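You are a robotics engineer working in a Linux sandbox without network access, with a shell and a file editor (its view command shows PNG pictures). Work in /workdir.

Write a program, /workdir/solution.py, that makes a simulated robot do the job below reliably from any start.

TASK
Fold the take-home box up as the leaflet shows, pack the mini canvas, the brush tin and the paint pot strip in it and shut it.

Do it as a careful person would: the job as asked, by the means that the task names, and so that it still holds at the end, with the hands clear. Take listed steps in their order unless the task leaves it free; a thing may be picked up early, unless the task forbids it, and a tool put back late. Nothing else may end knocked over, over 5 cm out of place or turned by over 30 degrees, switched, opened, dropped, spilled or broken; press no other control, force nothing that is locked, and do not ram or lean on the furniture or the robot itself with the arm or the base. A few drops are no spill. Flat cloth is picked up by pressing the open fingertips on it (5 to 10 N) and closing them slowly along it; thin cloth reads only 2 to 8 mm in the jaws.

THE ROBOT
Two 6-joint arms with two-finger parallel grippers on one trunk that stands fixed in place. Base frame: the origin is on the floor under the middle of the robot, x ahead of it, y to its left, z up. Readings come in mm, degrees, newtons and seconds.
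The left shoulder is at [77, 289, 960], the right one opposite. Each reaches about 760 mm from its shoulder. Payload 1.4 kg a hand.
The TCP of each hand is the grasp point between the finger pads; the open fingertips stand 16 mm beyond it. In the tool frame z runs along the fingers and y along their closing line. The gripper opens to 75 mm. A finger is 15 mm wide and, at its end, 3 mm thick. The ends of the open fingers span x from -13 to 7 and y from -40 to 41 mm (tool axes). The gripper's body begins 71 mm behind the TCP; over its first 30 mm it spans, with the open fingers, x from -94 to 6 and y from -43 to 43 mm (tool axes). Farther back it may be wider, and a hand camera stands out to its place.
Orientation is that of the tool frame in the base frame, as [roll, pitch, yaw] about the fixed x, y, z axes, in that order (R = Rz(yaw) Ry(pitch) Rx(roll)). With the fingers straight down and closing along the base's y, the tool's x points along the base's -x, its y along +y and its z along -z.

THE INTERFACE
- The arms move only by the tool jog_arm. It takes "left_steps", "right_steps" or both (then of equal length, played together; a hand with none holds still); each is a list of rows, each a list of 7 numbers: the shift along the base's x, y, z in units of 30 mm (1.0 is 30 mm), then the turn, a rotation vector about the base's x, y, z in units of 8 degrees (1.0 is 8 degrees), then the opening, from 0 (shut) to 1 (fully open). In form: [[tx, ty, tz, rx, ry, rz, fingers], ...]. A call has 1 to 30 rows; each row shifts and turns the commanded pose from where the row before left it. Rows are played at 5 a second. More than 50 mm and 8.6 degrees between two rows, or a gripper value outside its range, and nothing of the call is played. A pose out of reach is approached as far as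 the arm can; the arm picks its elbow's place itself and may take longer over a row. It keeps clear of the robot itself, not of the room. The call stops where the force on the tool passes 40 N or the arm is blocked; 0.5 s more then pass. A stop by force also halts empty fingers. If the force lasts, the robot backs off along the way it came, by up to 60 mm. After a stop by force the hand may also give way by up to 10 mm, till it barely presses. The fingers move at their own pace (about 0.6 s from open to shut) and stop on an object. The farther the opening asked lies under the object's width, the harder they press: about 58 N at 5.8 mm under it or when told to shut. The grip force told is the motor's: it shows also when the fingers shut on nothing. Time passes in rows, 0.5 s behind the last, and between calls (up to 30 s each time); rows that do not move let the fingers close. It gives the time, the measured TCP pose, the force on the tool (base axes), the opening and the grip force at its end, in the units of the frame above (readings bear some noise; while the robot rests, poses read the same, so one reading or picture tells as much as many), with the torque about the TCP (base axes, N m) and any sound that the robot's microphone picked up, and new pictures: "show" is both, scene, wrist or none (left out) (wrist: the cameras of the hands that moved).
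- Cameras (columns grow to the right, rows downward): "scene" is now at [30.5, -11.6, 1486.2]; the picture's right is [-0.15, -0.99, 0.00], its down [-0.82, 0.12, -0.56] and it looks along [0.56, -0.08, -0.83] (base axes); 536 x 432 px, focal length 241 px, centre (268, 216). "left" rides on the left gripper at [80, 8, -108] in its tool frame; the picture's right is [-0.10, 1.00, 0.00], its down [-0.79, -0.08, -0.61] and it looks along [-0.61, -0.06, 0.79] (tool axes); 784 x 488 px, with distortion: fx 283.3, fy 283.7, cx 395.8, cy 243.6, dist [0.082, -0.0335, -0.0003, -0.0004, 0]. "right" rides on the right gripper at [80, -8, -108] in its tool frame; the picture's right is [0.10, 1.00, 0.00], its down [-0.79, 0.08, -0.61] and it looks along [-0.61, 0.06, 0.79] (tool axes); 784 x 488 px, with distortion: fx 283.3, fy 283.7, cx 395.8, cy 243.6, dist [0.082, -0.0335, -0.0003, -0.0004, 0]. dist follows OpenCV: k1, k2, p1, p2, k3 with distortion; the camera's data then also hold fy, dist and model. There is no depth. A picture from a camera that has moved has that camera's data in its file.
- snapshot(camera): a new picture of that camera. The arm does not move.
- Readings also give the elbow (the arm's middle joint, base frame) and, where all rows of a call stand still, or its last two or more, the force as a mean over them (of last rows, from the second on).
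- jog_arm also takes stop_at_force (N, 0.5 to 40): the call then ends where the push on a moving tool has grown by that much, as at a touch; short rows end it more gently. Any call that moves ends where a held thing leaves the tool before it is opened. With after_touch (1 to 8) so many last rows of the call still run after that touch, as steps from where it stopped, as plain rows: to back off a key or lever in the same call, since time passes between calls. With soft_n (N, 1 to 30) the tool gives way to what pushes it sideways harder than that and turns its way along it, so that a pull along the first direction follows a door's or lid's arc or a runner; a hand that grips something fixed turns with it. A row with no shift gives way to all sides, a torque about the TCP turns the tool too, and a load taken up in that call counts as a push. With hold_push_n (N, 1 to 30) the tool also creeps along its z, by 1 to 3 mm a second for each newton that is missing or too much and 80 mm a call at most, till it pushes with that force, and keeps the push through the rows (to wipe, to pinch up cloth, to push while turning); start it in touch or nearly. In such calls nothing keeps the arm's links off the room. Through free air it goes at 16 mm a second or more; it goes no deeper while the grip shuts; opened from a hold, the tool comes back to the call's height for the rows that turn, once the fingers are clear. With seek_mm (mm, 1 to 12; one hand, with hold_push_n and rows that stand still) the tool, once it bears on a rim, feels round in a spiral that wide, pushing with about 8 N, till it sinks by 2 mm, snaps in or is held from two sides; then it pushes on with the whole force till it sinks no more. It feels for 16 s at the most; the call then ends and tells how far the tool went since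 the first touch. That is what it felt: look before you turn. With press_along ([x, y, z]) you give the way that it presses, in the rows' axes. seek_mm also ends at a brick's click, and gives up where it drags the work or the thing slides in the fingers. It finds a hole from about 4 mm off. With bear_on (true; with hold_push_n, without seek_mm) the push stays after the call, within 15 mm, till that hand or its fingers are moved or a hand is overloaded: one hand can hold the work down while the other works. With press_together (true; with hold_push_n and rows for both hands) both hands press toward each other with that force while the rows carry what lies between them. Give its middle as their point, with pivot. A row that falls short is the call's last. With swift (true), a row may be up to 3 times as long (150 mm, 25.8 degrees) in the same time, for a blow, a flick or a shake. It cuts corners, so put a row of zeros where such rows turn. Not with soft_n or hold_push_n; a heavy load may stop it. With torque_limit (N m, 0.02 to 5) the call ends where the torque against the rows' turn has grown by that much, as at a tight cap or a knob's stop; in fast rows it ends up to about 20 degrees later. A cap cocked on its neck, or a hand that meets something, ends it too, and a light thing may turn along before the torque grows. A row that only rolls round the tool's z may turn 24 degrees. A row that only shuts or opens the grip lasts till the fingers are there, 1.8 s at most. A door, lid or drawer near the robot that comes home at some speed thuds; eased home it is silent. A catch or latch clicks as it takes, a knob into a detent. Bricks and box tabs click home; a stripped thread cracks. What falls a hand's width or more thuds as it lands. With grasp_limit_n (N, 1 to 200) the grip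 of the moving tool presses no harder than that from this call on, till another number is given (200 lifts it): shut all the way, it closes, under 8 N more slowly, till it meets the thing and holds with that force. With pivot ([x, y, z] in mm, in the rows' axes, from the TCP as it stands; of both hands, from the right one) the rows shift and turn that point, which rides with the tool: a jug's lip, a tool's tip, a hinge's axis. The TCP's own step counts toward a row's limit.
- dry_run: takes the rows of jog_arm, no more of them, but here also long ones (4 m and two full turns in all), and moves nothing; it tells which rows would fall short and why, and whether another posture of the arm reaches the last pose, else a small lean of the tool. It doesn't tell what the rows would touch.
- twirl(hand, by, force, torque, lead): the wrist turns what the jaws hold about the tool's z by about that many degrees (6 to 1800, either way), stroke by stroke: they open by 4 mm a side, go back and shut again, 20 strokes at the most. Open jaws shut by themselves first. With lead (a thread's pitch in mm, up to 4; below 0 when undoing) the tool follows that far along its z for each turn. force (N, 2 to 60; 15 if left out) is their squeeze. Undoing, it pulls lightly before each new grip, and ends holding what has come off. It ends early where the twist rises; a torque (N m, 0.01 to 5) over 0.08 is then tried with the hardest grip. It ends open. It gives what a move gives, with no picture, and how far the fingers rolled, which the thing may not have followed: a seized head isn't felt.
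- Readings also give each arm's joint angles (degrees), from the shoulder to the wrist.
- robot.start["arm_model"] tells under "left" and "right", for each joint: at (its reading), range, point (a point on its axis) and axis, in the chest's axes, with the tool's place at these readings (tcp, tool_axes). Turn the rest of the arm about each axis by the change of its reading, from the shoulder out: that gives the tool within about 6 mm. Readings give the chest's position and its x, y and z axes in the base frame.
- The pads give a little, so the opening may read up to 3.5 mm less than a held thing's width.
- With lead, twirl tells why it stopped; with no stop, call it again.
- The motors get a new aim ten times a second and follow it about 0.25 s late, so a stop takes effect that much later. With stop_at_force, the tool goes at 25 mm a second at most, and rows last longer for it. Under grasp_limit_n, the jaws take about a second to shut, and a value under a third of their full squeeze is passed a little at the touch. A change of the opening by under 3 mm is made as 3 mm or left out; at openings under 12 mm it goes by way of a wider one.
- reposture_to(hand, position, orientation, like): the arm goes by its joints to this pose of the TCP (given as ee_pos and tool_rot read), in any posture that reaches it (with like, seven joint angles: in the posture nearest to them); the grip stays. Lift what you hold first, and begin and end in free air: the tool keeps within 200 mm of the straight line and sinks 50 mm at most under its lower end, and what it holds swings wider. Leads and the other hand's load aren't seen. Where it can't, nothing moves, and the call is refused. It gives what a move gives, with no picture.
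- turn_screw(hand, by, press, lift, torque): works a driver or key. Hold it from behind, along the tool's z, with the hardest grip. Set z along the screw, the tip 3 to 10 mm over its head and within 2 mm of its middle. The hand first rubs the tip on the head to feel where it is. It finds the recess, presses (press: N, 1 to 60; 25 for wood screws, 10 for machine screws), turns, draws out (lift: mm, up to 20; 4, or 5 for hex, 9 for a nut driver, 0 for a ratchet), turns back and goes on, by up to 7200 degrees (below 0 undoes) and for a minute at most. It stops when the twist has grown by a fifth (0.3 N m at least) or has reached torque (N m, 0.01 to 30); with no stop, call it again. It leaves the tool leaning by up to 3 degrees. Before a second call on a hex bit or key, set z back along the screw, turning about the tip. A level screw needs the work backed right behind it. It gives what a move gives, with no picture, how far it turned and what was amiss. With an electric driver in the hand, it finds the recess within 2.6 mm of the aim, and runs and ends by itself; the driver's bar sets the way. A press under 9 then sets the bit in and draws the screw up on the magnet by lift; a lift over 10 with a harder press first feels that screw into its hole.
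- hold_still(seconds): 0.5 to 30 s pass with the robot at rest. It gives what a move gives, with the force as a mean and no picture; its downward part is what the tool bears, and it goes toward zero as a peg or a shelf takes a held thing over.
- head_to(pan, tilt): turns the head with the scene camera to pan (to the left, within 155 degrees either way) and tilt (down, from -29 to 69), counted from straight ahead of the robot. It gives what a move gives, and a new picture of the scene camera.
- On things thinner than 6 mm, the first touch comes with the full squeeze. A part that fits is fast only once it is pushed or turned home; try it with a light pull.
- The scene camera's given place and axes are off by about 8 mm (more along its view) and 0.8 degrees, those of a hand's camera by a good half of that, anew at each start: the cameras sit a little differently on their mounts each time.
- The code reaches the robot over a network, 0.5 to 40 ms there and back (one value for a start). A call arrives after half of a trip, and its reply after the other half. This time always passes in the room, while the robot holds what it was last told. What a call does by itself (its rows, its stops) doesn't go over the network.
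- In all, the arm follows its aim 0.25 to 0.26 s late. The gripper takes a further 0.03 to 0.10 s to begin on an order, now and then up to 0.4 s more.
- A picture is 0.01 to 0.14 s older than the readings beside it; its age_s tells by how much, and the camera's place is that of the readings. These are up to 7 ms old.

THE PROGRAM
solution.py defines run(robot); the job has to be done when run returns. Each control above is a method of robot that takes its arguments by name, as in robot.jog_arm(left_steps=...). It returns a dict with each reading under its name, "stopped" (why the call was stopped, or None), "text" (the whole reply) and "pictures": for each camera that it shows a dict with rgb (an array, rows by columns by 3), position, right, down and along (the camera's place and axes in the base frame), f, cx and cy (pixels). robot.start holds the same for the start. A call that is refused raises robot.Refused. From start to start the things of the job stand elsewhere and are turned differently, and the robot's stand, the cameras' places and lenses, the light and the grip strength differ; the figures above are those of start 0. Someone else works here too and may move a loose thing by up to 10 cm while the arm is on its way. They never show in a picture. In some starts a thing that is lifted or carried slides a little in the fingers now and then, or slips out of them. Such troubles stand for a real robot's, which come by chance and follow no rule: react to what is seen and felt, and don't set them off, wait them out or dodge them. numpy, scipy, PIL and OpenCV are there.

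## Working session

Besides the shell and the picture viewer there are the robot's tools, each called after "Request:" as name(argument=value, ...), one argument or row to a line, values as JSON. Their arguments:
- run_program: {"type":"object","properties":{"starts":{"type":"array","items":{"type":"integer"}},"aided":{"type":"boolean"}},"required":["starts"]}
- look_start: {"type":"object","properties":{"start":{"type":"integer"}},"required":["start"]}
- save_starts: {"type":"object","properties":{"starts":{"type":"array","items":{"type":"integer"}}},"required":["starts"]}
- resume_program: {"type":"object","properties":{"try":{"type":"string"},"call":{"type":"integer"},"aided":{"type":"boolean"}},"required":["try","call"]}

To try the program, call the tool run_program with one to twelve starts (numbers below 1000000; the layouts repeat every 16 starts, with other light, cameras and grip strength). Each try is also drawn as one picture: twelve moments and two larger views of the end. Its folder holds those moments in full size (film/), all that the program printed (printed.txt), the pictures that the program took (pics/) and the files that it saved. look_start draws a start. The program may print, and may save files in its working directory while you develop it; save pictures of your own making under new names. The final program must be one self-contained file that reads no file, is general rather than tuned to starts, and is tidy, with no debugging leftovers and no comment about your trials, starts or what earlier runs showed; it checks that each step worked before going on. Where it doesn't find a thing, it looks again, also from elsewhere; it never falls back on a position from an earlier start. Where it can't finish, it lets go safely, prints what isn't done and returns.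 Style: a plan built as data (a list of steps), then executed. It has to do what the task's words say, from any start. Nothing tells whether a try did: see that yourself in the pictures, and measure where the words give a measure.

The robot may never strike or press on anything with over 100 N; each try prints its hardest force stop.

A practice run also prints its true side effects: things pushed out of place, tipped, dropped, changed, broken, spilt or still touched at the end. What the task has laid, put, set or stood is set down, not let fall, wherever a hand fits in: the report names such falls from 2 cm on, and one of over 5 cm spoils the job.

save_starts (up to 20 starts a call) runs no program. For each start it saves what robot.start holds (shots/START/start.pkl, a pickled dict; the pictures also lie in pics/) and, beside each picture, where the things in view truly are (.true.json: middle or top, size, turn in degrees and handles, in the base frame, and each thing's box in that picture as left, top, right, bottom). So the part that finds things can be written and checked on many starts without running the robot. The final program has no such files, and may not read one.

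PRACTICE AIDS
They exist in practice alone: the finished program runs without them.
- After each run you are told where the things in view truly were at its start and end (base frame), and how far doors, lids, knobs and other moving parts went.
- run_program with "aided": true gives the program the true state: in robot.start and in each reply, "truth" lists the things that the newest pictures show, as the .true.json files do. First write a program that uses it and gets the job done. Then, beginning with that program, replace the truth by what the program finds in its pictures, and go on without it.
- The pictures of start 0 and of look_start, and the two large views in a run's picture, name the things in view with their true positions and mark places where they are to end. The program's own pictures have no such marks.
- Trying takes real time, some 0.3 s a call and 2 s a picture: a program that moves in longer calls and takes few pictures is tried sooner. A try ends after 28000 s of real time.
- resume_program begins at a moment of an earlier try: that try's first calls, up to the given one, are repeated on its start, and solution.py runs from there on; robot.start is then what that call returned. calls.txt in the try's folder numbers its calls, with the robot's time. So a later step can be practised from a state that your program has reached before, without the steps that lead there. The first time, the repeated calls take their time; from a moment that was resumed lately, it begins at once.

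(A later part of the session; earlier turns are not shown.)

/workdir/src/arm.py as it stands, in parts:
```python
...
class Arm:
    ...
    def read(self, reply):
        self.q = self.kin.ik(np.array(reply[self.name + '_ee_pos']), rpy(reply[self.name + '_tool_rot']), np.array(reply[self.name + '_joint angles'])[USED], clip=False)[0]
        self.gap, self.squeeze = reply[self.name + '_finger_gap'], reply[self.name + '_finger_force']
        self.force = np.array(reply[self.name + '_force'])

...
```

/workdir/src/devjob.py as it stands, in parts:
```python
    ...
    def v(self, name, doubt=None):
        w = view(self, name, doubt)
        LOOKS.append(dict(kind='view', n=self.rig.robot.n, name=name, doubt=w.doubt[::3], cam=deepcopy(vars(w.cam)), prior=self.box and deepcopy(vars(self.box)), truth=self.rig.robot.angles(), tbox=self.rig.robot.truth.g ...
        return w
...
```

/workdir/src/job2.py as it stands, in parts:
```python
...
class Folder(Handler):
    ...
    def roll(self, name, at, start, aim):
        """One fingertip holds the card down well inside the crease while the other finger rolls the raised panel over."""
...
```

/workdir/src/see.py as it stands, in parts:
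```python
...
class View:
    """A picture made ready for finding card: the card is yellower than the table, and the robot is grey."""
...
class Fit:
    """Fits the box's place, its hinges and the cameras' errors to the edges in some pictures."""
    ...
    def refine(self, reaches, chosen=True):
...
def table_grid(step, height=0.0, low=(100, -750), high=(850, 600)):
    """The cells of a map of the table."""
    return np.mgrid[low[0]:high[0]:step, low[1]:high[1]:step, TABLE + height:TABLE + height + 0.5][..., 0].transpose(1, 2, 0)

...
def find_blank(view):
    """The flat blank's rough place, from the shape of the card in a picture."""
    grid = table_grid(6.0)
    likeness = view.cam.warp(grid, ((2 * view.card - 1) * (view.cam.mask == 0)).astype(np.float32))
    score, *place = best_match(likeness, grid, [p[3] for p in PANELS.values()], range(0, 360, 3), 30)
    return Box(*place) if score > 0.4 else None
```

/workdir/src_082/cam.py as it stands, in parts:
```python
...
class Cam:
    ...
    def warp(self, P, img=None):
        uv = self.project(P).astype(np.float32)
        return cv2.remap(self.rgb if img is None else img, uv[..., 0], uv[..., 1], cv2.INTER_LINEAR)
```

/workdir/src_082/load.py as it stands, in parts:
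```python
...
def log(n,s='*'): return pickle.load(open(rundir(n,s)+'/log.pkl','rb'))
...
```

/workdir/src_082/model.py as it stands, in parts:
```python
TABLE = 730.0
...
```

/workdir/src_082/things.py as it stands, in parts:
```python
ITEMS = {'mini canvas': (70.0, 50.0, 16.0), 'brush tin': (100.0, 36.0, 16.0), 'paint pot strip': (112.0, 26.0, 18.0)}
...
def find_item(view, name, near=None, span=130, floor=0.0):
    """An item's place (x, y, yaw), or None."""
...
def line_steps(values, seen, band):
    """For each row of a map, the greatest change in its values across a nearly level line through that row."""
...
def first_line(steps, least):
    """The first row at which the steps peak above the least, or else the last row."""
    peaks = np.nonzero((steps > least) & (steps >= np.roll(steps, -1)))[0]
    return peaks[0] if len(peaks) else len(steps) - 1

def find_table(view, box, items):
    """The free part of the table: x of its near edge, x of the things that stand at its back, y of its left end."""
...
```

```bash
cd /workdir/src; cat see.py | sed -n 1,240p
```

```text
GLARE = 0.3  # pixels by which a bright face spreads over its edge

def sample_edges(step=5.0):
    """Points along the panels' outlines: panel, place, outward normal, and whether they lie on the panel's hinge."""
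    rows = []
    for k, (name, (parent, _, _, outline)) in enumerate(PANELS.items()):
        outline = np.array(outline, float)
        for a, b in zip(outline, np.roll(outline, -1, 0)):
            length = np.linalg.norm(b - a)
            n, count = np.array([b[1] - a[1], a[0] - b[0]]) / length, int(length / step + 0.3)
            for s in (np.arange(count) + 0.5) / max(count, 1):
                p = a + s * (b - a)
                if not any(q[0] == name and inside(q[3], p + n) for q in PANELS.values()):
                    rows.append((k, *p, 0, *n, 0, parent is not None and inside(PANELS[parent][3], p + n)))
    rows = np.array(rows, float)
    return rows[:, 0].astype(int), rows[:, 1:4], rows[:, 4:7], rows[:, 7] > 0

EDGE_PANEL, EDGE_AT, EDGE_OUT, EDGE_FOLD = sample_edges()
PANEL_WALLS = [ConvexHull(p[3]).equations for p in PANELS.values()]

def on_panels(names):
    return np.isin(EDGE_PANEL, [list(PANELS).index(n) for n in names])

def lookup(image, uv):
    """The pixels nearest to these places; zero outside the picture."""
    u, v = np.rint(uv[..., 0]).astype(int), np.rint(uv[..., 1]).astype(int)
    ok = (u >= 0) & (v >= 0) & (u < image.shape[1]) & (v < image.shape[0])
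    return image[v * ok, u * ok] * ok.reshape(ok.shape + (1,) * (image.ndim - 2))

def grown(mask, by):
    return cv2.dilate(mask.astype(np.float32), cv2.getStructuringElement(cv2.MORPH_ELLIPSE, (2 * by + 1,) * 2))

def blurred(image, sigma):
    return cv2.GaussianBlur(image.astype(np.float32), (0, 0), sigma)

class View:
    """A picture made ready for finding card: the card is yellower than the table, and the robot is grey."""

    def __init__(self, cam, near, doubt):
        self.cam, self.doubt = cam, np.repeat(doubt, 3)
        self.pixel = np.linalg.norm(cam.t - near) / cam.f[0]
        self.fine = 1 if self.pixel > 2 else 2
        level = np.log(blurred(cam.rgb, 0.6 * self.fine) + 8)
        tint = level[..., :2] - level[..., 1:]
        grey = tint[(cam.mask > 0) & (np.abs(tint).sum(2) < 0.18) & (level[..., 1] < 5.45)]
        red, yellow = (tint - np.median(grey, 0) if len(grey) else tint).transpose(2, 0, 1)
        self.colour = np.dstack([np.sqrt(blurred(cam.rgb[..., 1], 0.5 * self.fine) + 8) / 5, 1.5 * red, 1.5 * yellow])
        self.red, self.yellow, self.warmth, hue = red, yellow, red + yellow, 0.6 * yellow - red
        around = cam.project(near + np.mgrid[-150:151:10, -300:301:10, 0:1].reshape(3, -1).T)
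        hues = lookup(hue, around)[lookup(self.warmth * (cam.mask == 0), around) > 0.2]
        table = min(np.percentile(hues, 30), np.percentile(hues, 90) - 0.11) if len(hues) > 20 else -0.1
        self.cold = (self.warmth < 0.13) | (cam.mask > 0)
        self.card = np.clip((hue - table - 0.04) / 0.05, 0, 1) * ~self.cold
        self.free = 1 - grown(self.cold, 2 * self.fine)
        self.free[:3] = self.free[-3:] = self.free[:, :3] = self.free[:, -3:] = 0
        gx, gy = (cv2.Sobel(self.colour, cv2.CV_32F, *d) * self.fine / 8 for d in ((1, 0), (0, 1)))
        xx, xy, yy = (gx * gx).sum(2), (gx * gy).sum(2), (gy * gy).sum(2)
        near_card = grown(blurred(self.card, 0.6 * self.fine), 2 * self.fine)
        self.grain = np.dstack([xx - yy, 2 * xy]) * (self.free * near_card / (xx + yy + 0.05 ** 2))[..., None]

    def edge_map(self, blur_mm):
        """For each pixel the direction of the card's edge there (as a doubled angle), and whether it is in plain view."""
        sigma = max(0.7, blur_mm / self.pixel)
        return np.dstack([blurred(self.grain, sigma) * max(1, sigma / self.fine), self.free])

    def edges(self, box, chosen=True, **angles):
        """The edge points that should show: their numbers, places, and the picture's direction across them."""
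        eye = self.cam.t
        R, t = (np.array(a) for a in zip(*box.world_frames(**angles).values()))
        bend = np.array([0] + [angles.get(n, box.angle[n]) for n in HINGES])
        i = np.nonzero(chosen & (~EDGE_FOLD | (bend[EDGE_PANEL] > 35)))[0]
        k = EDGE_PANEL[i]
        eyes = np.einsum('kji,kj->ki', R, eye - t)
        P = np.einsum('nij,nj->ni', R[k], EDGE_AT[i] + CARD * (eyes[k, 2:] > CARD / 2) * Z) + t[k]
        out = np.einsum('nij,nj->ni', R[k], EDGE_OUT[i])
        uv = self.cam.project(P)
        along = self.cam.project(P + np.cross(R[k, :, 2], out)) - uv
        across = along[:, ::-1] * [1, -1] / (np.linalg.norm(along, axis=1, keepdims=True) + 1e-9)
        rays = np.stack([P, P + 4 * out]) - eye
        far = np.linalg.norm(rays, axis=-1)
        first, what = np.full(far.shape, 1e9), np.full(far.shape, -1)
        for j, walls in enumerate(PANEL_WALLS):
            d = rays @ R[j]
            s = (CARD / 2 - eyes[j, 2]) / (d[..., 2] + 1e-9)
            hit = ((eyes[j, :2] + s[..., None] * d[..., :2]) @ walls[:, :2].T + walls[:, 2]).max(-1) < 1.5
            hit &= (k != j) & (s > 0) & (s * far < first)
            first[hit], what[hit] = (s * far)[hit], j
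        upward = R[:, 2, 2] * np.sign(eyes[:, 2])
        alike = (what[1] >= 0) & (np.abs(upward[what[1]] - upward[k]) < 0.25) & (out[:, 2] < 0.6)
        ok = (first[0] > far[0] - 7) & ~alike & ((P - eye) @ self.cam.R[:, 2] > 30) & (np.linalg.norm(along, axis=1) * self.pixel > 0.25)
        return i[ok], P[ok], across[ok]

    def support(self, edge_map, P, across):
        """How well the picture bears out edges at these points."""
        seen = lookup(edge_map, self.cam.project(P))
        agree = seen[..., 0] * (across[:, 0] ** 2 - across[:, 1] ** 2) + seen[..., 1] * 2 * across[:, 0] * across[:, 1]
        return ((np.clip(agree, 0, 0.7) - 0.2) * seen[..., 2]).sum(-1)

    def match(self, P, across, reach):
        """How many pixels across each point the nearest strong edge of card lies, and whether there is one."""
        uv = self.cam.project(P)
        steps = np.arange(-reach - 1, reach + 1.01, 0.5)
        line = (uv[:, None] + steps[:, None] * across[:, None]).astype(np.float32)
        grain = cv2.remap(self.grain, line[..., 0], line[..., 1], cv2.INTER_LINEAR)[:, 1:-1]
        colour = cv2.remap(self.colour, line[..., 0], line[..., 1], cv2.INTER_LINEAR)
        agree = grain[..., 0] * (across[:, :1] ** 2 - across[:, 1:] ** 2) + grain[..., 1] * 2 * across[:, :1] * across[:, 1:]
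        rise = np.linalg.norm(colour[:, 2:] - colour[:, :-2], axis=2)
        a, b, c = rise[:, :-2], rise[:, 1:-1], rise[:, 2:]
        score = np.where((b >= a) & (b >= c) & (agree[:, 1:-1] > 0.3), b / (1 + (steps[2:-2] / reach) ** 2), 0)
        n, j = np.arange(len(P)), score.argmax(1)
        between = 0.25 * (a - c)[n, j] / np.minimum((a - 2 * b + c)[n, j], -1e-6)
        between += GLARE * np.sign(colour[n, j + 4, 0] - colour[n, j, 0])
        return steps[2:-2][j] + between, score[n, j] > 0, lookup(self.free, uv) > 0

def search_place(box, views, chosen, span, turn):
    """Slides and turns the box to where its edges fit the pictures best."""
    step = 3.0 if span < 50 else 5.0
    shifts = np.mgrid[-span:span + 1:step, -span:span + 1:step, 0:1].reshape(3, -1).T
    turns = np.arange(-turn, turn + 0.1, step / 2)
    score = np.zeros((len(turns), len(shifts))) - (shifts ** 2).sum(1) / span ** 2
    for view in views:
        _, P, across = view.edges(box, chosen)
        every, edge_map = 1 + len(P) // 150, view.edge_map(step * 0.7)
        for row, a in zip(score, turns):
            row += view.support(edge_map, (P[::every] - box.t) @ rot(Z, a).T + box.t + shifts[:, None], across[::every])
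    a, s = np.unravel_index(score.argmax(), score.shape)
    return np.r_[shifts[s, :2], turns[a]]

def search_angles(box, views, ranges, step):
    """The angles of some hinges at which the panels that hang on them fit the pictures best."""
    first = next(iter(ranges))
    chosen = on_panels(carried(first)) & ~(on_panels([first]) & EDGE_FOLD) if len(ranges) == 1 else True
    maps = [view.edge_map(max(1.3, step / 2.5)) for view in views]

    def score(angles):
        support = sum(view.support(edge_map, *view.edges(box, chosen, **angles)[1:]) for view, edge_map in zip(views, maps))
        return support - sum(abs(a - box.angle[name]) for name, a in angles.items()) / 40

    return max((dict(zip(ranges, a)) for a in product(*(np.arange(low, high + 0.1, step) for low, high in ranges.values()))), key=score)

class Fit:
    """Fits the box's place, its hinges and the cameras' errors to the edges in some pictures."""

    def __init__(self, box, views, place_doubt=(30, 30, 10)):
        self.box, self.views = box, views
        self.moved = np.zeros(3 + len(HINGES) + 6 * len(views))
        self.doubt = np.r_[place_doubt, [3.0 if box.angle[n] > 8 else 0.3 for n in HINGES], np.ravel([v.doubt for v in views])]

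    def camera_part(self, k):
        return slice(3 + len(HINGES) + 6 * k, 9 + len(HINGES) + 6 * k)

    def shift(self, d):
        self.moved += d
        self.box.place += d[:3]
        for name, by in zip(HINGES, d[3:]):
            self.box.angle[name] += by
        for k, view in enumerate(self.views):
            view.cam.nudge(d[self.camera_part(k)])

    def rows(self, k, chosen, reach):
        view, box = self.views[k], self.box
        i, P, across = view.edges(box, chosen)
        J = np.zeros((len(i), len(self.moved)))
        if len(i) == 0:
            return J, np.zeros(0), 0
        off, found, free = view.match(P, across, max(1.5 * view.fine, np.ceil(reach / view.pixel)))
        uv = view.cam.project(P)
        g = np.stack([((view.cam.project(P + 0.1 * e) - uv) * across).sum(1) * 10 for e in np.eye(3)], 1)

        def turning(about):
            return np.radians(np.cross(P - about, g))

        J[:, :2], J[:, 2] = g[:, :2], turning(box.t)[:, 2]
        for j, (name, (R, t)) in enumerate(list(box.world_frames().items())[1:]):
            _, point, axis, _ = PANELS[name]
            J[:, 3 + j] = turning(R @ [*point, CARD / 2] + t) @ R @ [*axis, 0] * on_panels(carried(name))[i]
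        J[:, self.camera_part(k)] = -np.c_[turning(view.cam.pivot), g]
        noise = 0.35 * view.fine * (1 + (P[:, 2] > TABLE + 5) + EDGE_FOLD[i])
        return (J / noise[:, None])[found & free], (off / noise)[found & free], free.sum()

    def refine(self, reaches, chosen=True):
        for reach in reaches:
            parts = [self.rows(k, chosen, reach) for k in range(len(self.views))]
            J, r = np.vstack([p[0] for p in parts]), np.concatenate([p[1] for p in parts])
            d = np.zeros(len(self.moved))
            for scale in np.geomspace(max(2, reach), max(1.5, reach / 5), 4):
                weight = 0.15 / (1 + ((r - J @ d) / scale) ** 2)
                self.knowledge = J.T @ (J * weight[:, None]) + np.diag(self.doubt ** -2)
                d = np.linalg.solve(self.knowledge, J.T @ (weight * r) - self.moved / self.doubt ** 2)
            self.shift(d)
        self.hits = np.array([(np.abs(p[1] - p[0] @ d) < 2).sum() for p in parts])
        self.share = self.hits / np.maximum(1, [p[2] for p in parts])

    def unexplained(self, name):
        """Whether the pictures fail to show a panel's free edges where they are thought to be."""
        parts = [self.rows(k, on_panels([name]) & ~EDGE_FOLD, 2) for k in range(len(self.views))]
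        shown = sum(p[2] for p in parts)
        return shown >= 10 and sum((np.abs(p[1]) < 2).sum() for p in parts) < 0.35 * shown

    def loosen(self, name, low, high):
        j = 3 + HINGES.index(name)
        self.box.angle.update(search_angles(self.box, self.views, {name: (low, high)}, 1.0 if name in ('back', 'lid') else 2.5))
        self.moved[j], self.doubt[j] = 0, 10

    def camera_spread(self, k):
        """The covariance of a camera's pose as the pictures alone give it."""
        knowledge, part = self.knowledge.copy(), self.camera_part(k)
        knowledge[part, part] -= np.diag(0.95 * self.doubt[part] ** -2)
        return np.linalg.inv(knowledge)[part, part]

def table_grid(step, height=0.0, low=(100, -750), high=(850, 600)):
    """The cells of a map of the table."""
    return np.mgrid[low[0]:high[0]:step, low[1]:high[1]:step, TABLE + height:TABLE + height + 0.5][..., 0].transpose(1, 2, 0)

def drawn(outlines, yaw, step, half):
    """Outlines turned by yaw and filled, as a square map of 2 * half + 1 cells a side."""
    shape = np.zeros((8 * half + 4,) * 2, np.uint8)
    for outline in outlines:
        corners = (np.array(outline) @ rot(Z, yaw)[:2, :2].T / step + half) * 4 + 1.5
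        cv2.fillPoly(shape, [np.rint(corners[:, ::-1]).astype(np.int32)], 1)
    return cv2.resize(shape.astype(np.float32), (2 * half + 1,) * 2, interpolation=cv2.INTER_AREA)

def best_match(likeness, grid, outlines, yaws, rim):
    """Where on a map (1: like the thing, -1: unlike it) a shape fits best: (score, x, y, yaw)."""
    step = grid[1, 0, 0] - grid[0, 0, 0]
    half = int((max(np.linalg.norm(o, axis=1).max() for o in outlines) + rim) / step) + 2
    padded, best = np.pad(likeness, half), (-9, 0, 0, 0)
    for yaw in yaws:
        shape = drawn(outlines, yaw, step, half)
        ring = grown(shape, int(rim / step + 0.5)) - shape
        score = cv2.matchTemplate(padded, (shape / shape.sum() - ring / ring.sum()) / 2, cv2.TM_CCORR)
        best = max(best, (score.max(), *grid[np.unravel_index(score.argmax(), score.shape)][:2], yaw))
    return best

def find_blank(view):
    """The flat blank's rough place, from the shape of the card in a picture."""
    grid = table_grid(6.0)
    likeness = view.cam.warp(grid, ((2 * view.card - 1) * (view.cam.mask == 0)).astype(np.float32))
    score, *place = best_match(likeness, grid, [p[3] for p in PANELS.values()], range(0, 360, 3), 30)
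    return Box(*place) if score > 0.4 else None
```

```bash
cd /workdir/src; cat things.py; ls ../runs/083_start22 ../runs/083_start22/film; grep -h "table" ../runs/083_start*/log.txt | cut -c1-60; grep -h "out of reach" ../runs/083_start27/calls.txt | head -3 | cut -c1-400
```

```text
ITEMS = {'mini canvas': (70.0, 50.0, 16.0), 'brush tin': (100.0, 36.0, 16.0), 'paint pot strip': (112.0, 26.0, 18.0)}

def footprint(name):
    return np.array([(-1, -1), (1, -1), (1, 1), (-1, 1)]) * ITEMS[name][:2] / 2

def outline(name, place):
    """The corners of a thing that lies at (x, y, yaw)."""
    return footprint(name) @ rot(Z, place[2])[:2, :2].T + place[:2]

def apart(many, one):
    """How far each of many like rectangles lies from another one."""
    axes = np.array([unit(r[i] - r[i + 1]) * s for r in (many[0], one) for i in (0, 1) for s in (1, -1)]).T
    return ((many @ axes).min(1) - (one @ axes).max(0)).max(1)

def item_likeness(view, name):
    """For each pixel: 1 where it looks like the item's top, -1 where it looks like table or card."""
    red, yellow = view.red, view.yellow
    light = blurred(view.cam.rgb.min(2), 0.5 * view.fine)
    plain = (view.warmth < 0.17) & (np.abs(red) < 0.2) & (yellow > -0.2)
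    white = np.clip((light / np.percentile(light[view.cam.mask == 0], 97) - 0.55) / 0.3, 0, 1) * plain
    teal = np.clip(-red / 0.3 - 0.3, 0, 1) * (yellow > -0.3) * blurred(view.cam.rgb[..., 1], 0.5 * view.fine)
    teal = np.minimum(teal / max(60, np.percentile(teal[teal > 20], 70) if (teal > 20).any() else 0), 1)
    if name == 'brush tin':
        score = 2 * np.maximum(teal, 0.5 * white) - 1
    elif name == 'mini canvas':
        score = 1.5 * white + 0.5 * plain - 1
    else:
        paint = (red > 0.45) | (yellow > 0.75) | (yellow < -0.2)
        score = np.maximum(1.2 * white + 0.8 * plain, 2 * paint) - 1
    return (score * (view.cam.mask == 0)).astype(np.float32)

def find_item(view, name, near=None, span=130, floor=0.0):
    """An item's place (x, y, yaw), or None."""
    likeness, height = item_likeness(view, name), ITEMS[name][2] + floor
    low, high = ((170, -450), (750, 520)) if near is None else (near[:2] - span - 70, near[:2] + span + 70)
    grid = table_grid(3.0, height, low, high)
    score, *place = best_match(view.cam.warp(grid, blurred(likeness, 1.2 / view.pixel)), grid, [footprint(name)], range(0, 180, 6), 9)
    if score < 0.55:
        return None
    grid = table_grid(1.0, height, np.array(place[:2]) - 80, np.array(place[:2]) + 80)
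    return np.array(best_match(view.cam.warp(grid, likeness), grid, [footprint(name)], place[2] + np.arange(-6, 6.1, 1), 5)[1:])

def line_steps(values, seen, band):
    """For each row of a map, the greatest change in its values across a nearly level line through that row."""
    rows, cols = np.indices(seen.shape).astype(np.float32)
    both = np.dstack([values * seen[..., None], seen]).astype(np.float32)
    steps = []
    for slope in np.arange(-0.1, 0.101, 0.01):
        sheared = cv2.remap(both, cols, rows + np.float32(slope) * (cols - seen.shape[1] / 2), cv2.INTER_LINEAR)
        bands = cv2.blur(sheared, (1, band), anchor=(0, 0))
        weight = bands[band:, :, -1:] * bands[:-band, :, -1:]
        level = bands[..., :-1] / (bands[..., -1:] + 1e-6)
        steps.append(np.linalg.norm(((level[band:] - level[:-band]) * weight).sum(1) / (weight.sum(1) + 10), axis=1))
    return np.pad(np.max(steps, 0), (band, 0))

def first_line(steps, least):
    """The first row at which the steps peak above the least, or else the last row."""
    peaks = np.nonzero((steps > least) & (steps >= np.roll(steps, -1)))[0]
    return peaks[0] if len(peaks) else len(steps) - 1

def find_table(view, box, items):
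    """The free part of the table: x of its near edge, x of the things that stand at its back, y of its left end."""
    grid, spots = table_grid(4.0), np.array(list(items.values()))
    x, y = grid[:, 0, 0], grid[0, :, 1]
    layers = (view.warmth, np.log(view.cam.rgb[..., 1] + 8.0), view.card, view.cam.mask)
    warmth, light, card, hidden = (view.cam.warp(grid, a.astype(np.float32)) for a in layers)
    covered = (card > 0.5) | (hidden > 0) | (np.linalg.norm(grid[..., None, :2] - spots[:, :2], axis=-1).min(-1) < 60)
    seen = 1 - grown(covered, 2)
    rows, cols = x < spots[:, 0].min(), (y > box.place[1] - 250) & (y < spots[:, 1].max() + 40)
    near = x[rows][::-1][first_line(line_steps(warmth[rows][::-1, cols, None], seen[rows][::-1, cols], 4), 0.1)]
    rows, cols = (x > near + 20) & (x < near + 300), y > spots[:, 1].max()
    looks = np.dstack([1.5 * warmth, light])[rows][:, cols].transpose(1, 0, 2)
    end = y[cols][first_line(line_steps(looks, seen[rows][:, cols].T, 3), 0.065)]
    standing = cv2.erode(((warmth < 0.15) & (hidden == 0) & (grid[..., 0] > near + 200)).astype(np.uint8), np.ones((9, 17), np.uint8))
    standing = standing[:, (y > box.place[1] - 300) & (y < box.place[1] + 350)].sum(1) > 5
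    return near, x[standing.argmax()] - 16 if standing.any() else x[-1], end
../runs/083_start22:
calls.txt
ck_3.pkl
ck_4.pkl
ck_5.pkl
ck_6.pkl
ck_7.pkl
film
film.png
log.pkl
log.txt
looks.pkl
pics
printed.txt
solution.py

../runs/083_start22/film:
00_0s.png
01_35s.png
02_82s.png
03_108s.png
04_161s.png
05_232s.png
06_302s.png
07_378s.png
08_422s.png
09_459s.png
10_507s.png
11_525s.png
2 table 356.0 728.0 342.0 [249|97%] off=0.0,0.0,0.0  box=492
2 table 304.0 680.0 410.0 [249|99%] off=0.0,0.0,0.0  box=472
2 table 348.0 728.0 438.0 [286|95%] off=0.0,0.0,0.0  box=540
2 table 196.0 572.0 454.0 [275|93%] off=0.0,0.0,0.0  box=417
2 table 256.0 636.0 418.0 [286|96%] off=0.0,0.0,0.0  box=376
2 table 260.0 620.0 406.0 [294|97%] off=0.0,0.0,0.0  box=397
2 table 208.0 584.0 498.0 [216|96%] off=0.0,0.0,0.0  box=351
2 table 300.0 504.0 362.0 [275|99%] off=0.0,0.0,0.0  box=386
2 table 308.0 684.0 518.0 [305|94%] off=0.0,0.0,0.0  box=443
2 table 232.0 580.0 506.0 [283|93%] off=0.0,0.0,0.0  box=346
2 table 264.0 620.0 318.0 [239|97%] off=0.0,0.0,0.0  box=405
2 table 256.0 628.0 446.0 [271|96%] off=0.0,0.0,0.0  box=424
```

View /workdir/runs/083_start22/film.png

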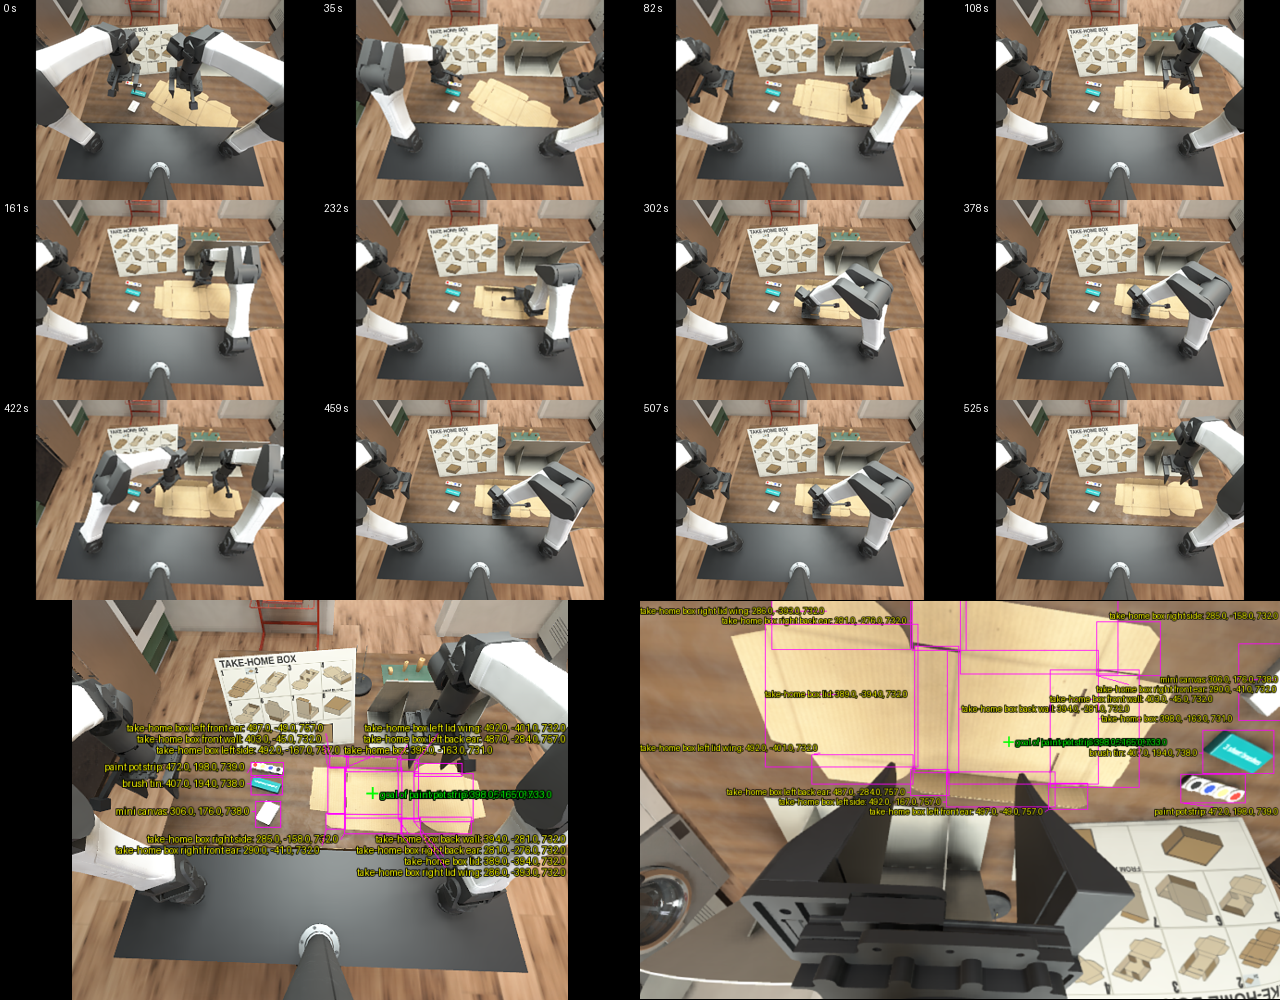

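```bash
cd /workdir/src; cat > /tmp/q.py <<'E'
import pickle,glob,numpy as np,json
for s in (22,27,23,19):
    L=pickle.load(open(f'/workdir/runs/083_start{s}/log.pkl','rb'))
    seen={}
    for d in L:
        for t in d.get('truth') or []:
            if 'take-home' not in t['name'] and t['name'] not in seen: seen[t['name']]=t
    print(s,[(k,np.round(v['centre']).tolist(),np.round(v.get('size',0)).tolist()) for k,v in seen.items() if 'centre' in v and k not in ('brush tin','mini canvas','paint pot strip')])
L=pickle.load(open('/workdir/runs/083_start27/log.pkl','rb'))
for d in L:
    if d['n'] in (295,296,297,298,306): print(d['n'],d['right_ee_pos'],d['right_tool_rot'],d['right_joint angles'],np.round(d['arms']['right']['q_cmd']),d['right_elbow'])
E
python3 /tmp/q.py; sed -n 296,298p ../runs/083_start27/calls.txt | cut -c1-300
```

```text
22 [('figure leaflet', [661.0, -375.0, 863.0], [420.0, 193.0, 265.0]), ('box leaflet', [660.0, 114.0, 863.0], [420.0, 193.0, 265.0])]
27 [('box leaflet', [689.0, -43.0, 863.0], [420.0, 193.0, 265.0]), ('figure leaflet', [711.0, -575.0, 863.0], [420.0, 193.0, 265.0])]
23 [('box leaflet', [691.0, 83.0, 863.0], [420.0, 193.0, 265.0]), ('figure leaflet', [711.0, -525.0, 863.0], [420.0, 193.0, 265.0])]
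19 [('figure leaflet', [661.0, -425.0, 863.0], [420.0, 193.0, 265.0]), ('box leaflet', [657.0, 44.0, 863.0], [420.0, 193.0, 265.0])]
295 [248.6, -109.4, 752.0] [-174.7, 4.1, -89.0] [52.2, 24.3, 0.0, 134.5, 14.8, 91.6, -38.7] [ 51.  22. 135.  17.  91. -40.] [139.1, -198.1, 1200.9]
296 [249.5, -107.3, 746.1] [-174.3, 4.5, -88.9] [52.3, 25.5, 0.0, 134.8, 12.6, 91.6, -38.7] [ 51.  26. 137.  15.  86. -39.] [142.0, -194.1, 1197.8]
297 [246.3, -107.4, 746.9] [-174.8, 4.9, -88.9] [52.5, 24.9, 0.0, 135.3, 12.7, 91.0, -38.5] [ 53.  26. 137.  16.  87. -37.] [140.1, -196.0, 1199.2]
298 [243.5, -108.3, 747.4] [-175.3, 5.0, -88.9] [52.5, 24.6, 0.0, 135.6, 13.0, 90.6, -38.4] [ 39.  45. 107.  43.  72. -56.] [139.1, -197.1, 1199.8]
306 [230.6, -119.5, 747.2] [-175.3, 3.1, -90.2] [53.9, 23.5, 0.0, 137.9, 13.2, 92.0, -35.9] [ 54.  25. 140.  12.  90. -37.] [134.0, -198.9, 1202.1]
296 458.2 s jog_arm
297 459.1 s jog_arm
298 460.1 s jog_arm
```

```bash
cd /workdir/src; ls ../runs/083_start23/pics | head -5; cat lk.py; sed -n 1,117p mock.py
```

```text
000_left.json
000_left.png
000_right.json
000_right.png
000_scene.json
exec(open('head.py').read()); exec(open('load.py').read())
for f in ('const','job1'): exec(compile(open(f+'.py').read(),f+'.py','exec'))
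def mkview(r):
    cam=Cam.__new__(Cam); vars(cam).update(deepcopy(r['cam']))
    return View(cam,np.r_[r['prior']['place'][:2],TABLE],tuple(r['doubt']))
def cases(run,s):
    L=pickle.load(open(rundir(run,s)+'/looks.pkl','rb')); out=[]
    for i,r in enumerate(L):
        if r['kind']=='look':
            vs=L[i+1:i+2+len(r['hands'])]
            nxt=next((v for v in L[i+2+len(r['hands']):i+4+len(r['hands'])] if v['kind']=='view' and v['name']!='scene'),None)
            if nxt is not None and (max(abs(nxt['truth'][k]-vs[-1]['truth'][k]) for k in vs[-1]['truth'])>2 or np.abs(np.array(nxt['tbox']['centre'])-vs[-1]['tbox']['centre']).max()>1): nxt=None
            out.append(dict(id=(run,s,vs[-1]['n']),views=vs,next=nxt,k=r['k'],prior=vs[0]['prior'],truth=vs[-1]['truth'],tbox=vs[-1]['tbox'],offset=vs[-1]['offset']))
    return out
def worker(c):
    w=Worker(type('R',(),dict(clicks=0))); w.box=Box(*c['prior']['place'],c['prior']['angle']); w.tell=lambda *a,**k: None
    return w
def errs(c,box,lim=6): return {k:(round(box.angle[k]),round(v)) for k,v in c['truth'].items() if abs(box.angle[k]-v)>lim}
import os,pickle,sys,time,json,numpy as np
os.makedirs('/tmp/mock',exist_ok=True); os.chdir('/tmp/mock')
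def mock(S,verbose):
    G={'__name__':'x'}; exec(compile(open('/workdir/solution.py').read(),'solution.py','exec'),G)
    st=pickle.load(open(f'/workdir/shots/{S}/start.pkl','rb'))
    TR={}
    for cam in ('scene','left','right'): TR.update({t['name']:t for t in json.load(open(f'/workdir/shots/{S}/pics/000_{cam}.true.json'))['things']})
    T=[0.0]
    class Fake:
        start=st; Refused=Exception
        def __getattr__(self,n):
            def f(**k):
                rows=len(k.get('left_steps') or k.get('right_steps') or [])
                T[0]+=0.2*rows+0.5*(rows>0)+k.get('seconds',0)
                return dict({a:b for a,b in st.items() if a!='truth'},stopped=None,text='time_s',left_finger_force=10,right_finger_force=10)
            return f
    def take(self,reply):
        self.reply=reply
        for a in self.arm.values(): a.q=a.goal+a.flex(a.goal,a.load); a.gap=max(a.opening,2.5); a.squeeze=10
    W=G['Worker']; G['Rig'].take=take; G['Rig'].settle=lambda *a,**k: False
    NEAR={0:364,1:292,2:352,3:225,4:225,5:256,6:192,7:250,8:215,9:292,10:196,11:260,12:264,13:240,14:360,15:240}
    def survey(self):
        self.park('left','right'); b=TR['take-home box']; self.box=G['Box'](*b['centre'][:2],b['yaw']%360)
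        self.items={n:np.array([*TR[n]['centre'][:2],TR[n]['yaw']]) for n in G['ITEMS']}
        self.near=NEAR[S]; self.back=self.near+365; self.end=b['centre'][1]+600
    def look(self,*hands,**k): self.box.angle.update(self.fast()); self.watch(*[h for h in hands if h not in self.busy])
    def reg(self,h,*a,**k): self.rig.arm[h].seen=self.rig.arm[h].seen or [0]; return True
    class V: cam=type('C',(),dict(rgb=np.zeros((488,784,3),np.uint8)))
    W.survey,W.look,W.register=survey,look,reg
    W.view=lambda *a,**k: V; W.find_items=W.confirm=lambda *a,**k: None; W.holds=lambda *a: True
    W.tell=lambda self,tag,*a,**k: verbose and tag.startswith(('stroke','rolled')) and print('  ',tag)
    G['Rig'].picture=lambda *a: V.cam
    G['find_item']=lambda view,name,near,*a: np.array(near,float)
    W.lay_straight=lambda self: self.place(self.station()[0],G['WORK_Y'],self.station()[1])
    J=G['Job']
    def after(name,fn):
        f=getattr(J,name)
        def g(self,*a): f(self,*a); fn(self,*a)
        g.__name__=name; setattr(J,name,g)
    def gl(self,h,**l):
        for n in l: a=self.box.angle[n]=39 if l[n][0]<30 else 67 if l[n][0]<50 else 77; return a
    W.glance=gl
    def sl(self): self.box.angle.update(lid=70); return 70
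    J.see_lid=sl
    sh=J.shove
    def shove(self,paths,*a,**k):
        sh(self,paths,*a,**k)
        if k.get('check') is False:
            n=min(self.items,key=lambda n: np.linalg.norm(self.items[n][:2]-paths['left'][0][:2])); self.items[n][:2]=paths['left'][-1][:2]; print('   shoved',n)
    J.shove=shove
    after('tuck',lambda self,n,rest: self.box.angle.update({n:rest-(10 if self.box.angle['front']<70 else 0)}))
    after('bend_top',lambda self: self.box.angle.update(top=46))
    after('raise_front',lambda self: self.box.angle.update(front=90))
    after('bear_down',lambda self: setattr(self.rig,'clicks',2))
    G['find_tips']=lambda *a: None
    G['PLAN'][:]=[s._replace(action=getattr(G['Job'],{'survey':'survey'}.get(s.action.__name__,s.action.__name__))) for s in G['PLAN']]
    G['Spy'].ckpt=lambda *a,**k: None; G['Spy'].save=lambda s: None; G['Spy'].state=lambda *s: ''
    G['MOCK']=True
    BOX={'body':([-94,-43,-150],[6,43,-71]),'cam':([62,-22,-126],[98,22,-92]),'wrist':([-84,-40,-270],[-4,40,-150]),'fing':([-64,-23,-71],[7,23,-45])}
    JOB=[]; WORST={}
    init=W.__init__
    def ini(self,*a): init(self,*a); JOB.append(self)
    W.__init__=ini
    def pts(lo,hi,n=4): return np.stack(np.meshgrid(*[np.linspace(a,b,n) for a,b in zip(lo,hi)]),-1).reshape(-1,3)
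    def dist(P,lo,hi): return np.linalg.norm(np.maximum(0,np.maximum(lo-P,P-hi)),axis=1).min()
    def note(k,d):
        if d<10:
            import inspect
            f=sys._getframe(); names=[]
            while f and f.f_code.co_name!='perform':
                if f.f_code.co_filename=='solution.py': names.append(f.f_code.co_name)
                f=f.f_back
            k=k+('/'.join(names[::-1][1:4]),)
        if d<WORST.get(k,1e9): WORST[k]=d
    play=G['Rig'].play
    def pl(self,paths,**k):
        j=JOB[0]; O={}
        if j.box is None or os.environ.get('FAST'): return play(self,paths,**k)
        for name,(R,t) in j.box.world_frames().items():
            poly=np.array(G['PANELS'][name][3],float)
            P=np.concatenate([np.linspace(a,b,10) for a,b in zip(poly,np.roll(poly,-1,0))])
            O[name]=np.c_[P,np.full(len(P),1.4)]@R.T+t
        n=max(len(p) for p in paths.values())
        for i in list(range(0,n,3))+[n-1]:
            S_={}
            for h,a in self.arm.items():
                q,g=(paths[h][min(i,len(paths[h])-1)][:2]) if h in paths else (a.goal,a.opening)
                S_[h]=(*a.true(q,0*q),g)
            for h in paths:
                p,R,g=S_[h]; po,Ro,_=S_['left' if h=='right' else 'right']
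                for part,(lo,hi) in BOX.items():
                    lo,hi=np.array(lo,float),np.array(hi,float)
                    if part=='fing': lo[1]-=g/2; hi[1]+=g/2
                    Wp=pts(lo,hi)@R.T+p
                    note((h[0],part,'table'),Wp[:,2].min()-730)
                    note((h[0],part,'BACK'),np.maximum(j.back+0.3*(Wp[:,2]-730)-Wp[:,0],Wp[:,2]-1000).min()-10)
                    if Wp[:,2].min()<990:
                        for name,P in O.items(): note((h[0],part,name),dist((P-p)@R,lo,hi)+6)
                    if np.linalg.norm(p-po)<400:
                        for o,(l2,h2) in BOX.items(): note((h[0],part,'other-'+o),dist((Wp-po)@Ro,np.array(l2),np.array(h2))-15)
        return play(self,paths,**k)
    G['Rig'].play=pl
    def report(step):
        w=sorted((d,k) for k,d in WORST.items() if d<10)[:3]; WORST.clear()
        if w: print('  near:',step.what[:28],[(' '.join(k),round(d)) for d,k in w])
    G['AFTER']=report
    import io,contextlib
    t=time.time(); text=io.StringIO()
    with contextlib.redirect_stdout(text): G['run'](Fake())
    L=[l for l in text.getvalue().split('\n') if l and not l.startswith('END') and not l.startswith('==')]
    L=[l for i,l in enumerate(L) if l not in L[:i]]
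    return '\n'.join(L+[f'mock {S}: sim {T[0]:.0f}s cpu {time.time()-t:.1f}s'])
if __name__=='__main__':
    from multiprocessing import Pool
    os.environ['OMP_NUM_THREADS']='1'
    S=[int(a) for a in sys.argv[1:]] or [3]
    print('\n'.join(Pool(2).starmap(mock,[(s,bool(os.environ.get('V'))) for s in S])))
```

```bash
cd /workdir/src; cat > /tmp/q.py <<'E'
exec(open('lk.py').read())
import cv2
L=pickle.load(open('/workdir/runs/083_start23/looks.pkl','rb'))
r=[r for r in L if r['kind']=='view'][0]
cam=Cam.__new__(Cam); vars(cam).update(deepcopy(r['cam']))
v=View(cam,np.array([450,-100,TABLE]),tuple(r['doubt']))
grid=table_grid(2.0)
top=np.dstack([cam.warp(grid,cam.rgb[...,k].astype(np.float32)) for k in range(3)]).astype(np.uint8)
w=cam.warp(grid,v.warmth.astype(np.float32))
m=cam.warp(grid,cam.mask.astype(np.float32))
W=np.dstack([np.clip(w*400,0,255)]*3).astype(np.uint8); W[m>0]=(0,0,255)
for im in (top,W):
    for x in (300,504,595): im[(x-100)//2,::6]=(255,0,0)
cv2.imwrite('/tmp/a.png',np.vstack([top[::-1,::-1],W[::-1,::-1]])[...,::-1])
E
python3 /tmp/q.py
```

```text
(no output)
```

View /tmp/a.png

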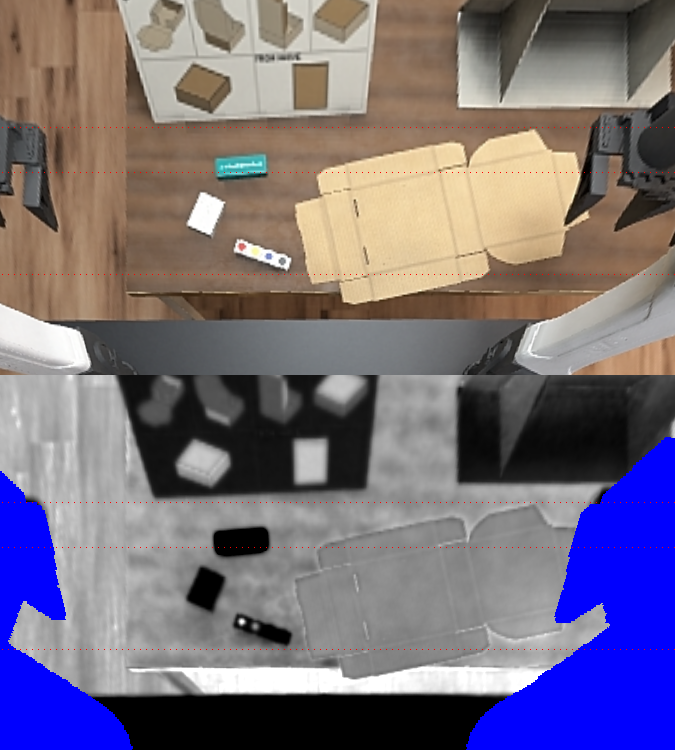

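```bash
cd /workdir/src; python3 - <<'E'
s=open('things.py').read()
s=s.replace('''def first_line(steps, least):
    """The first row at which the steps peak above the least, or else the last row."""
    peaks = np.nonzero((steps > least) & (steps >= np.roll(steps, -1)))[0]
    return peaks[0] if len(peaks) else len(steps) - 1
''','''def first_line(steps, least, within=1):
    """The first row at which the steps peak above the least (or a better one soon after), or else the last row."""
    peaks = np.nonzero((steps > least) & (steps >= np.roll(steps, -1)))[0]
    return peaks[0] + steps[peaks[0]:peaks[0] + within].argmax() if len(peaks) else len(steps) - 1
''')
s=s.replace("line_steps(warmth[rows][::-1, cols, None], seen[rows][::-1, cols], 4), 0.1)]","line_steps(warmth[rows][::-1, cols, None], seen[rows][::-1, cols], 4), 0.1, 11)]")
s=s.replace("((warmth < 0.15) & (hidden == 0) & (grid[..., 0] > near + 200))","((warmth < 0.15) & ~covered & (grid[..., 0] > near + 240))")
open('things.py','w').write(s)
E
cat > /tmp/q.py <<'E'
exec(open('lk.py').read())
import glob,re
seen=set()
for d in sorted(glob.glob('/workdir/runs/0[78]*_start*'),key=lambda d:int(d.split('start')[1])%16):
    try: L=pickle.load(open(d+'/looks.pkl','rb'))
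    except Exception: continue
    L=[r for r in L if r['kind']=='view']
    s=int(d.split('start')[1])
    if not L or L[0]['prior'] is not None or s in seen: continue
    seen.add(s)
    r=L[0]; cam=Cam.__new__(Cam); vars(cam).update(deepcopy(r['cam']))
    v=View(cam,np.array([450,-100,TABLE]),tuple(r['doubt']))
    b=find_blank(v); f=Fit(b,[v]); f.refine((12,8,5,3,3))
    it={n:find_item(v,n) for n in ITEMS}; it={k:a for k,a in it.items() if a is not None}
    lf=[]
    for e in pickle.load(open(d+'/log.pkl','rb'))[:6]:
        lf+=[round(t['centre'][0]-96) for t in e.get('truth') or [] if 'leaflet' in t['name']]
    print(s,s%16,find_table(v,b,it),re.search('table [\d. ]+',open(d+'/log.txt').read())[0],min(lf))
E
python3 /tmp/q.py
```

```text
/tmp/q.py:18: SyntaxWarning: invalid escape sequence '\d'
  print(s,s%16,find_table(v,b,it),re.search('table [\d. ]+',open(d+'/log.txt').read())[0],min(lf))
Traceback (most recent call last):
<unknown>:1: SyntaxWarning: invalid escape sequence '\d'
  File "/tmp/q.py", line 18, in <module>
    print(s,s%16,find_table(v,b,it),re.search('table [\d. ]+',open(d+'/log.txt').read())[0],min(lf))
                                                                                            ~~~^^^^
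ValueError: min() iterable argument is empty
```

```bash
cd /workdir/src; sed -i 's/min(lf))/min(lf+[999]))/' /tmp/q.py; python3 -W ignore /tmp/q.py
```

```text
0 0 (np.float64(364.0), np.float64(736.0), np.float64(370.0)) table 364.0 736.0 370.0  999
16 0 (np.float64(356.0), np.float64(728.0), np.float64(342.0)) table 356.0 728.0 342.0  999
17 1 (np.float64(304.0), np.float64(680.0), np.float64(410.0)) table 304.0 680.0 410.0  999
18 2 (np.float64(348.0), np.float64(728.0), np.float64(438.0)) table 348.0 728.0 438.0  999
2 2 (np.float64(356.0), np.float64(728.0), np.float64(438.0)) table 356.0 728.0 438.0  999
3 3 (np.float64(196.0), np.float64(568.0), np.float64(438.0)) table 196.0 568.0 438.0  565
19 3 (np.float64(196.0), np.float64(572.0), np.float64(454.0)) table 196.0 572.0 454.0  565
20 4 (np.float64(216.0), np.float64(636.0), np.float64(414.0)) table 256.0 636.0 418.0  999
5 5 (np.float64(252.0), np.float64(608.0), np.float64(406.0)) table 252.0 608.0 406.0  999
21 5 (np.float64(260.0), np.float64(620.0), np.float64(406.0)) table 260.0 620.0 406.0  999
6 6 (np.float64(188.0), np.float64(564.0), np.float64(498.0)) table 188.0 564.0 498.0  565
22 6 (np.float64(208.0), np.float64(584.0), np.float64(498.0)) table 208.0 584.0 498.0  565
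23 7 (np.float64(268.0), np.float64(624.0), np.float64(362.0)) table 300.0 504.0 362.0  999
25 9 (np.float64(308.0), np.float64(684.0), np.float64(518.0)) table 308.0 684.0 518.0  999
9 9 (np.float64(292.0), np.float64(668.0), np.float64(506.0)) table 292.0 668.0 506.0  999
26 10 (np.float64(200.0), np.float64(580.0), np.float64(506.0)) table 232.0 580.0 506.0  565
10 10 (np.float64(200.0), np.float64(576.0), np.float64(502.0)) table 216.0 576.0 502.0  565
27 11 (np.float64(264.0), np.float64(620.0), np.float64(318.0)) table 264.0 620.0 318.0  999
11 11 (np.float64(260.0), np.float64(616.0), np.float64(330.0)) table 260.0 616.0 330.0  999
12 12 (np.float64(224.0), np.float64(640.0), np.float64(438.0)) table 264.0 640.0 438.0  999
28 12 (np.float64(256.0), np.float64(628.0), np.float64(446.0)) table 256.0 628.0 446.0  999
14 14 (np.float64(360.0), np.float64(736.0), np.float64(302.0)) table 360.0 736.0 302.0  999
```

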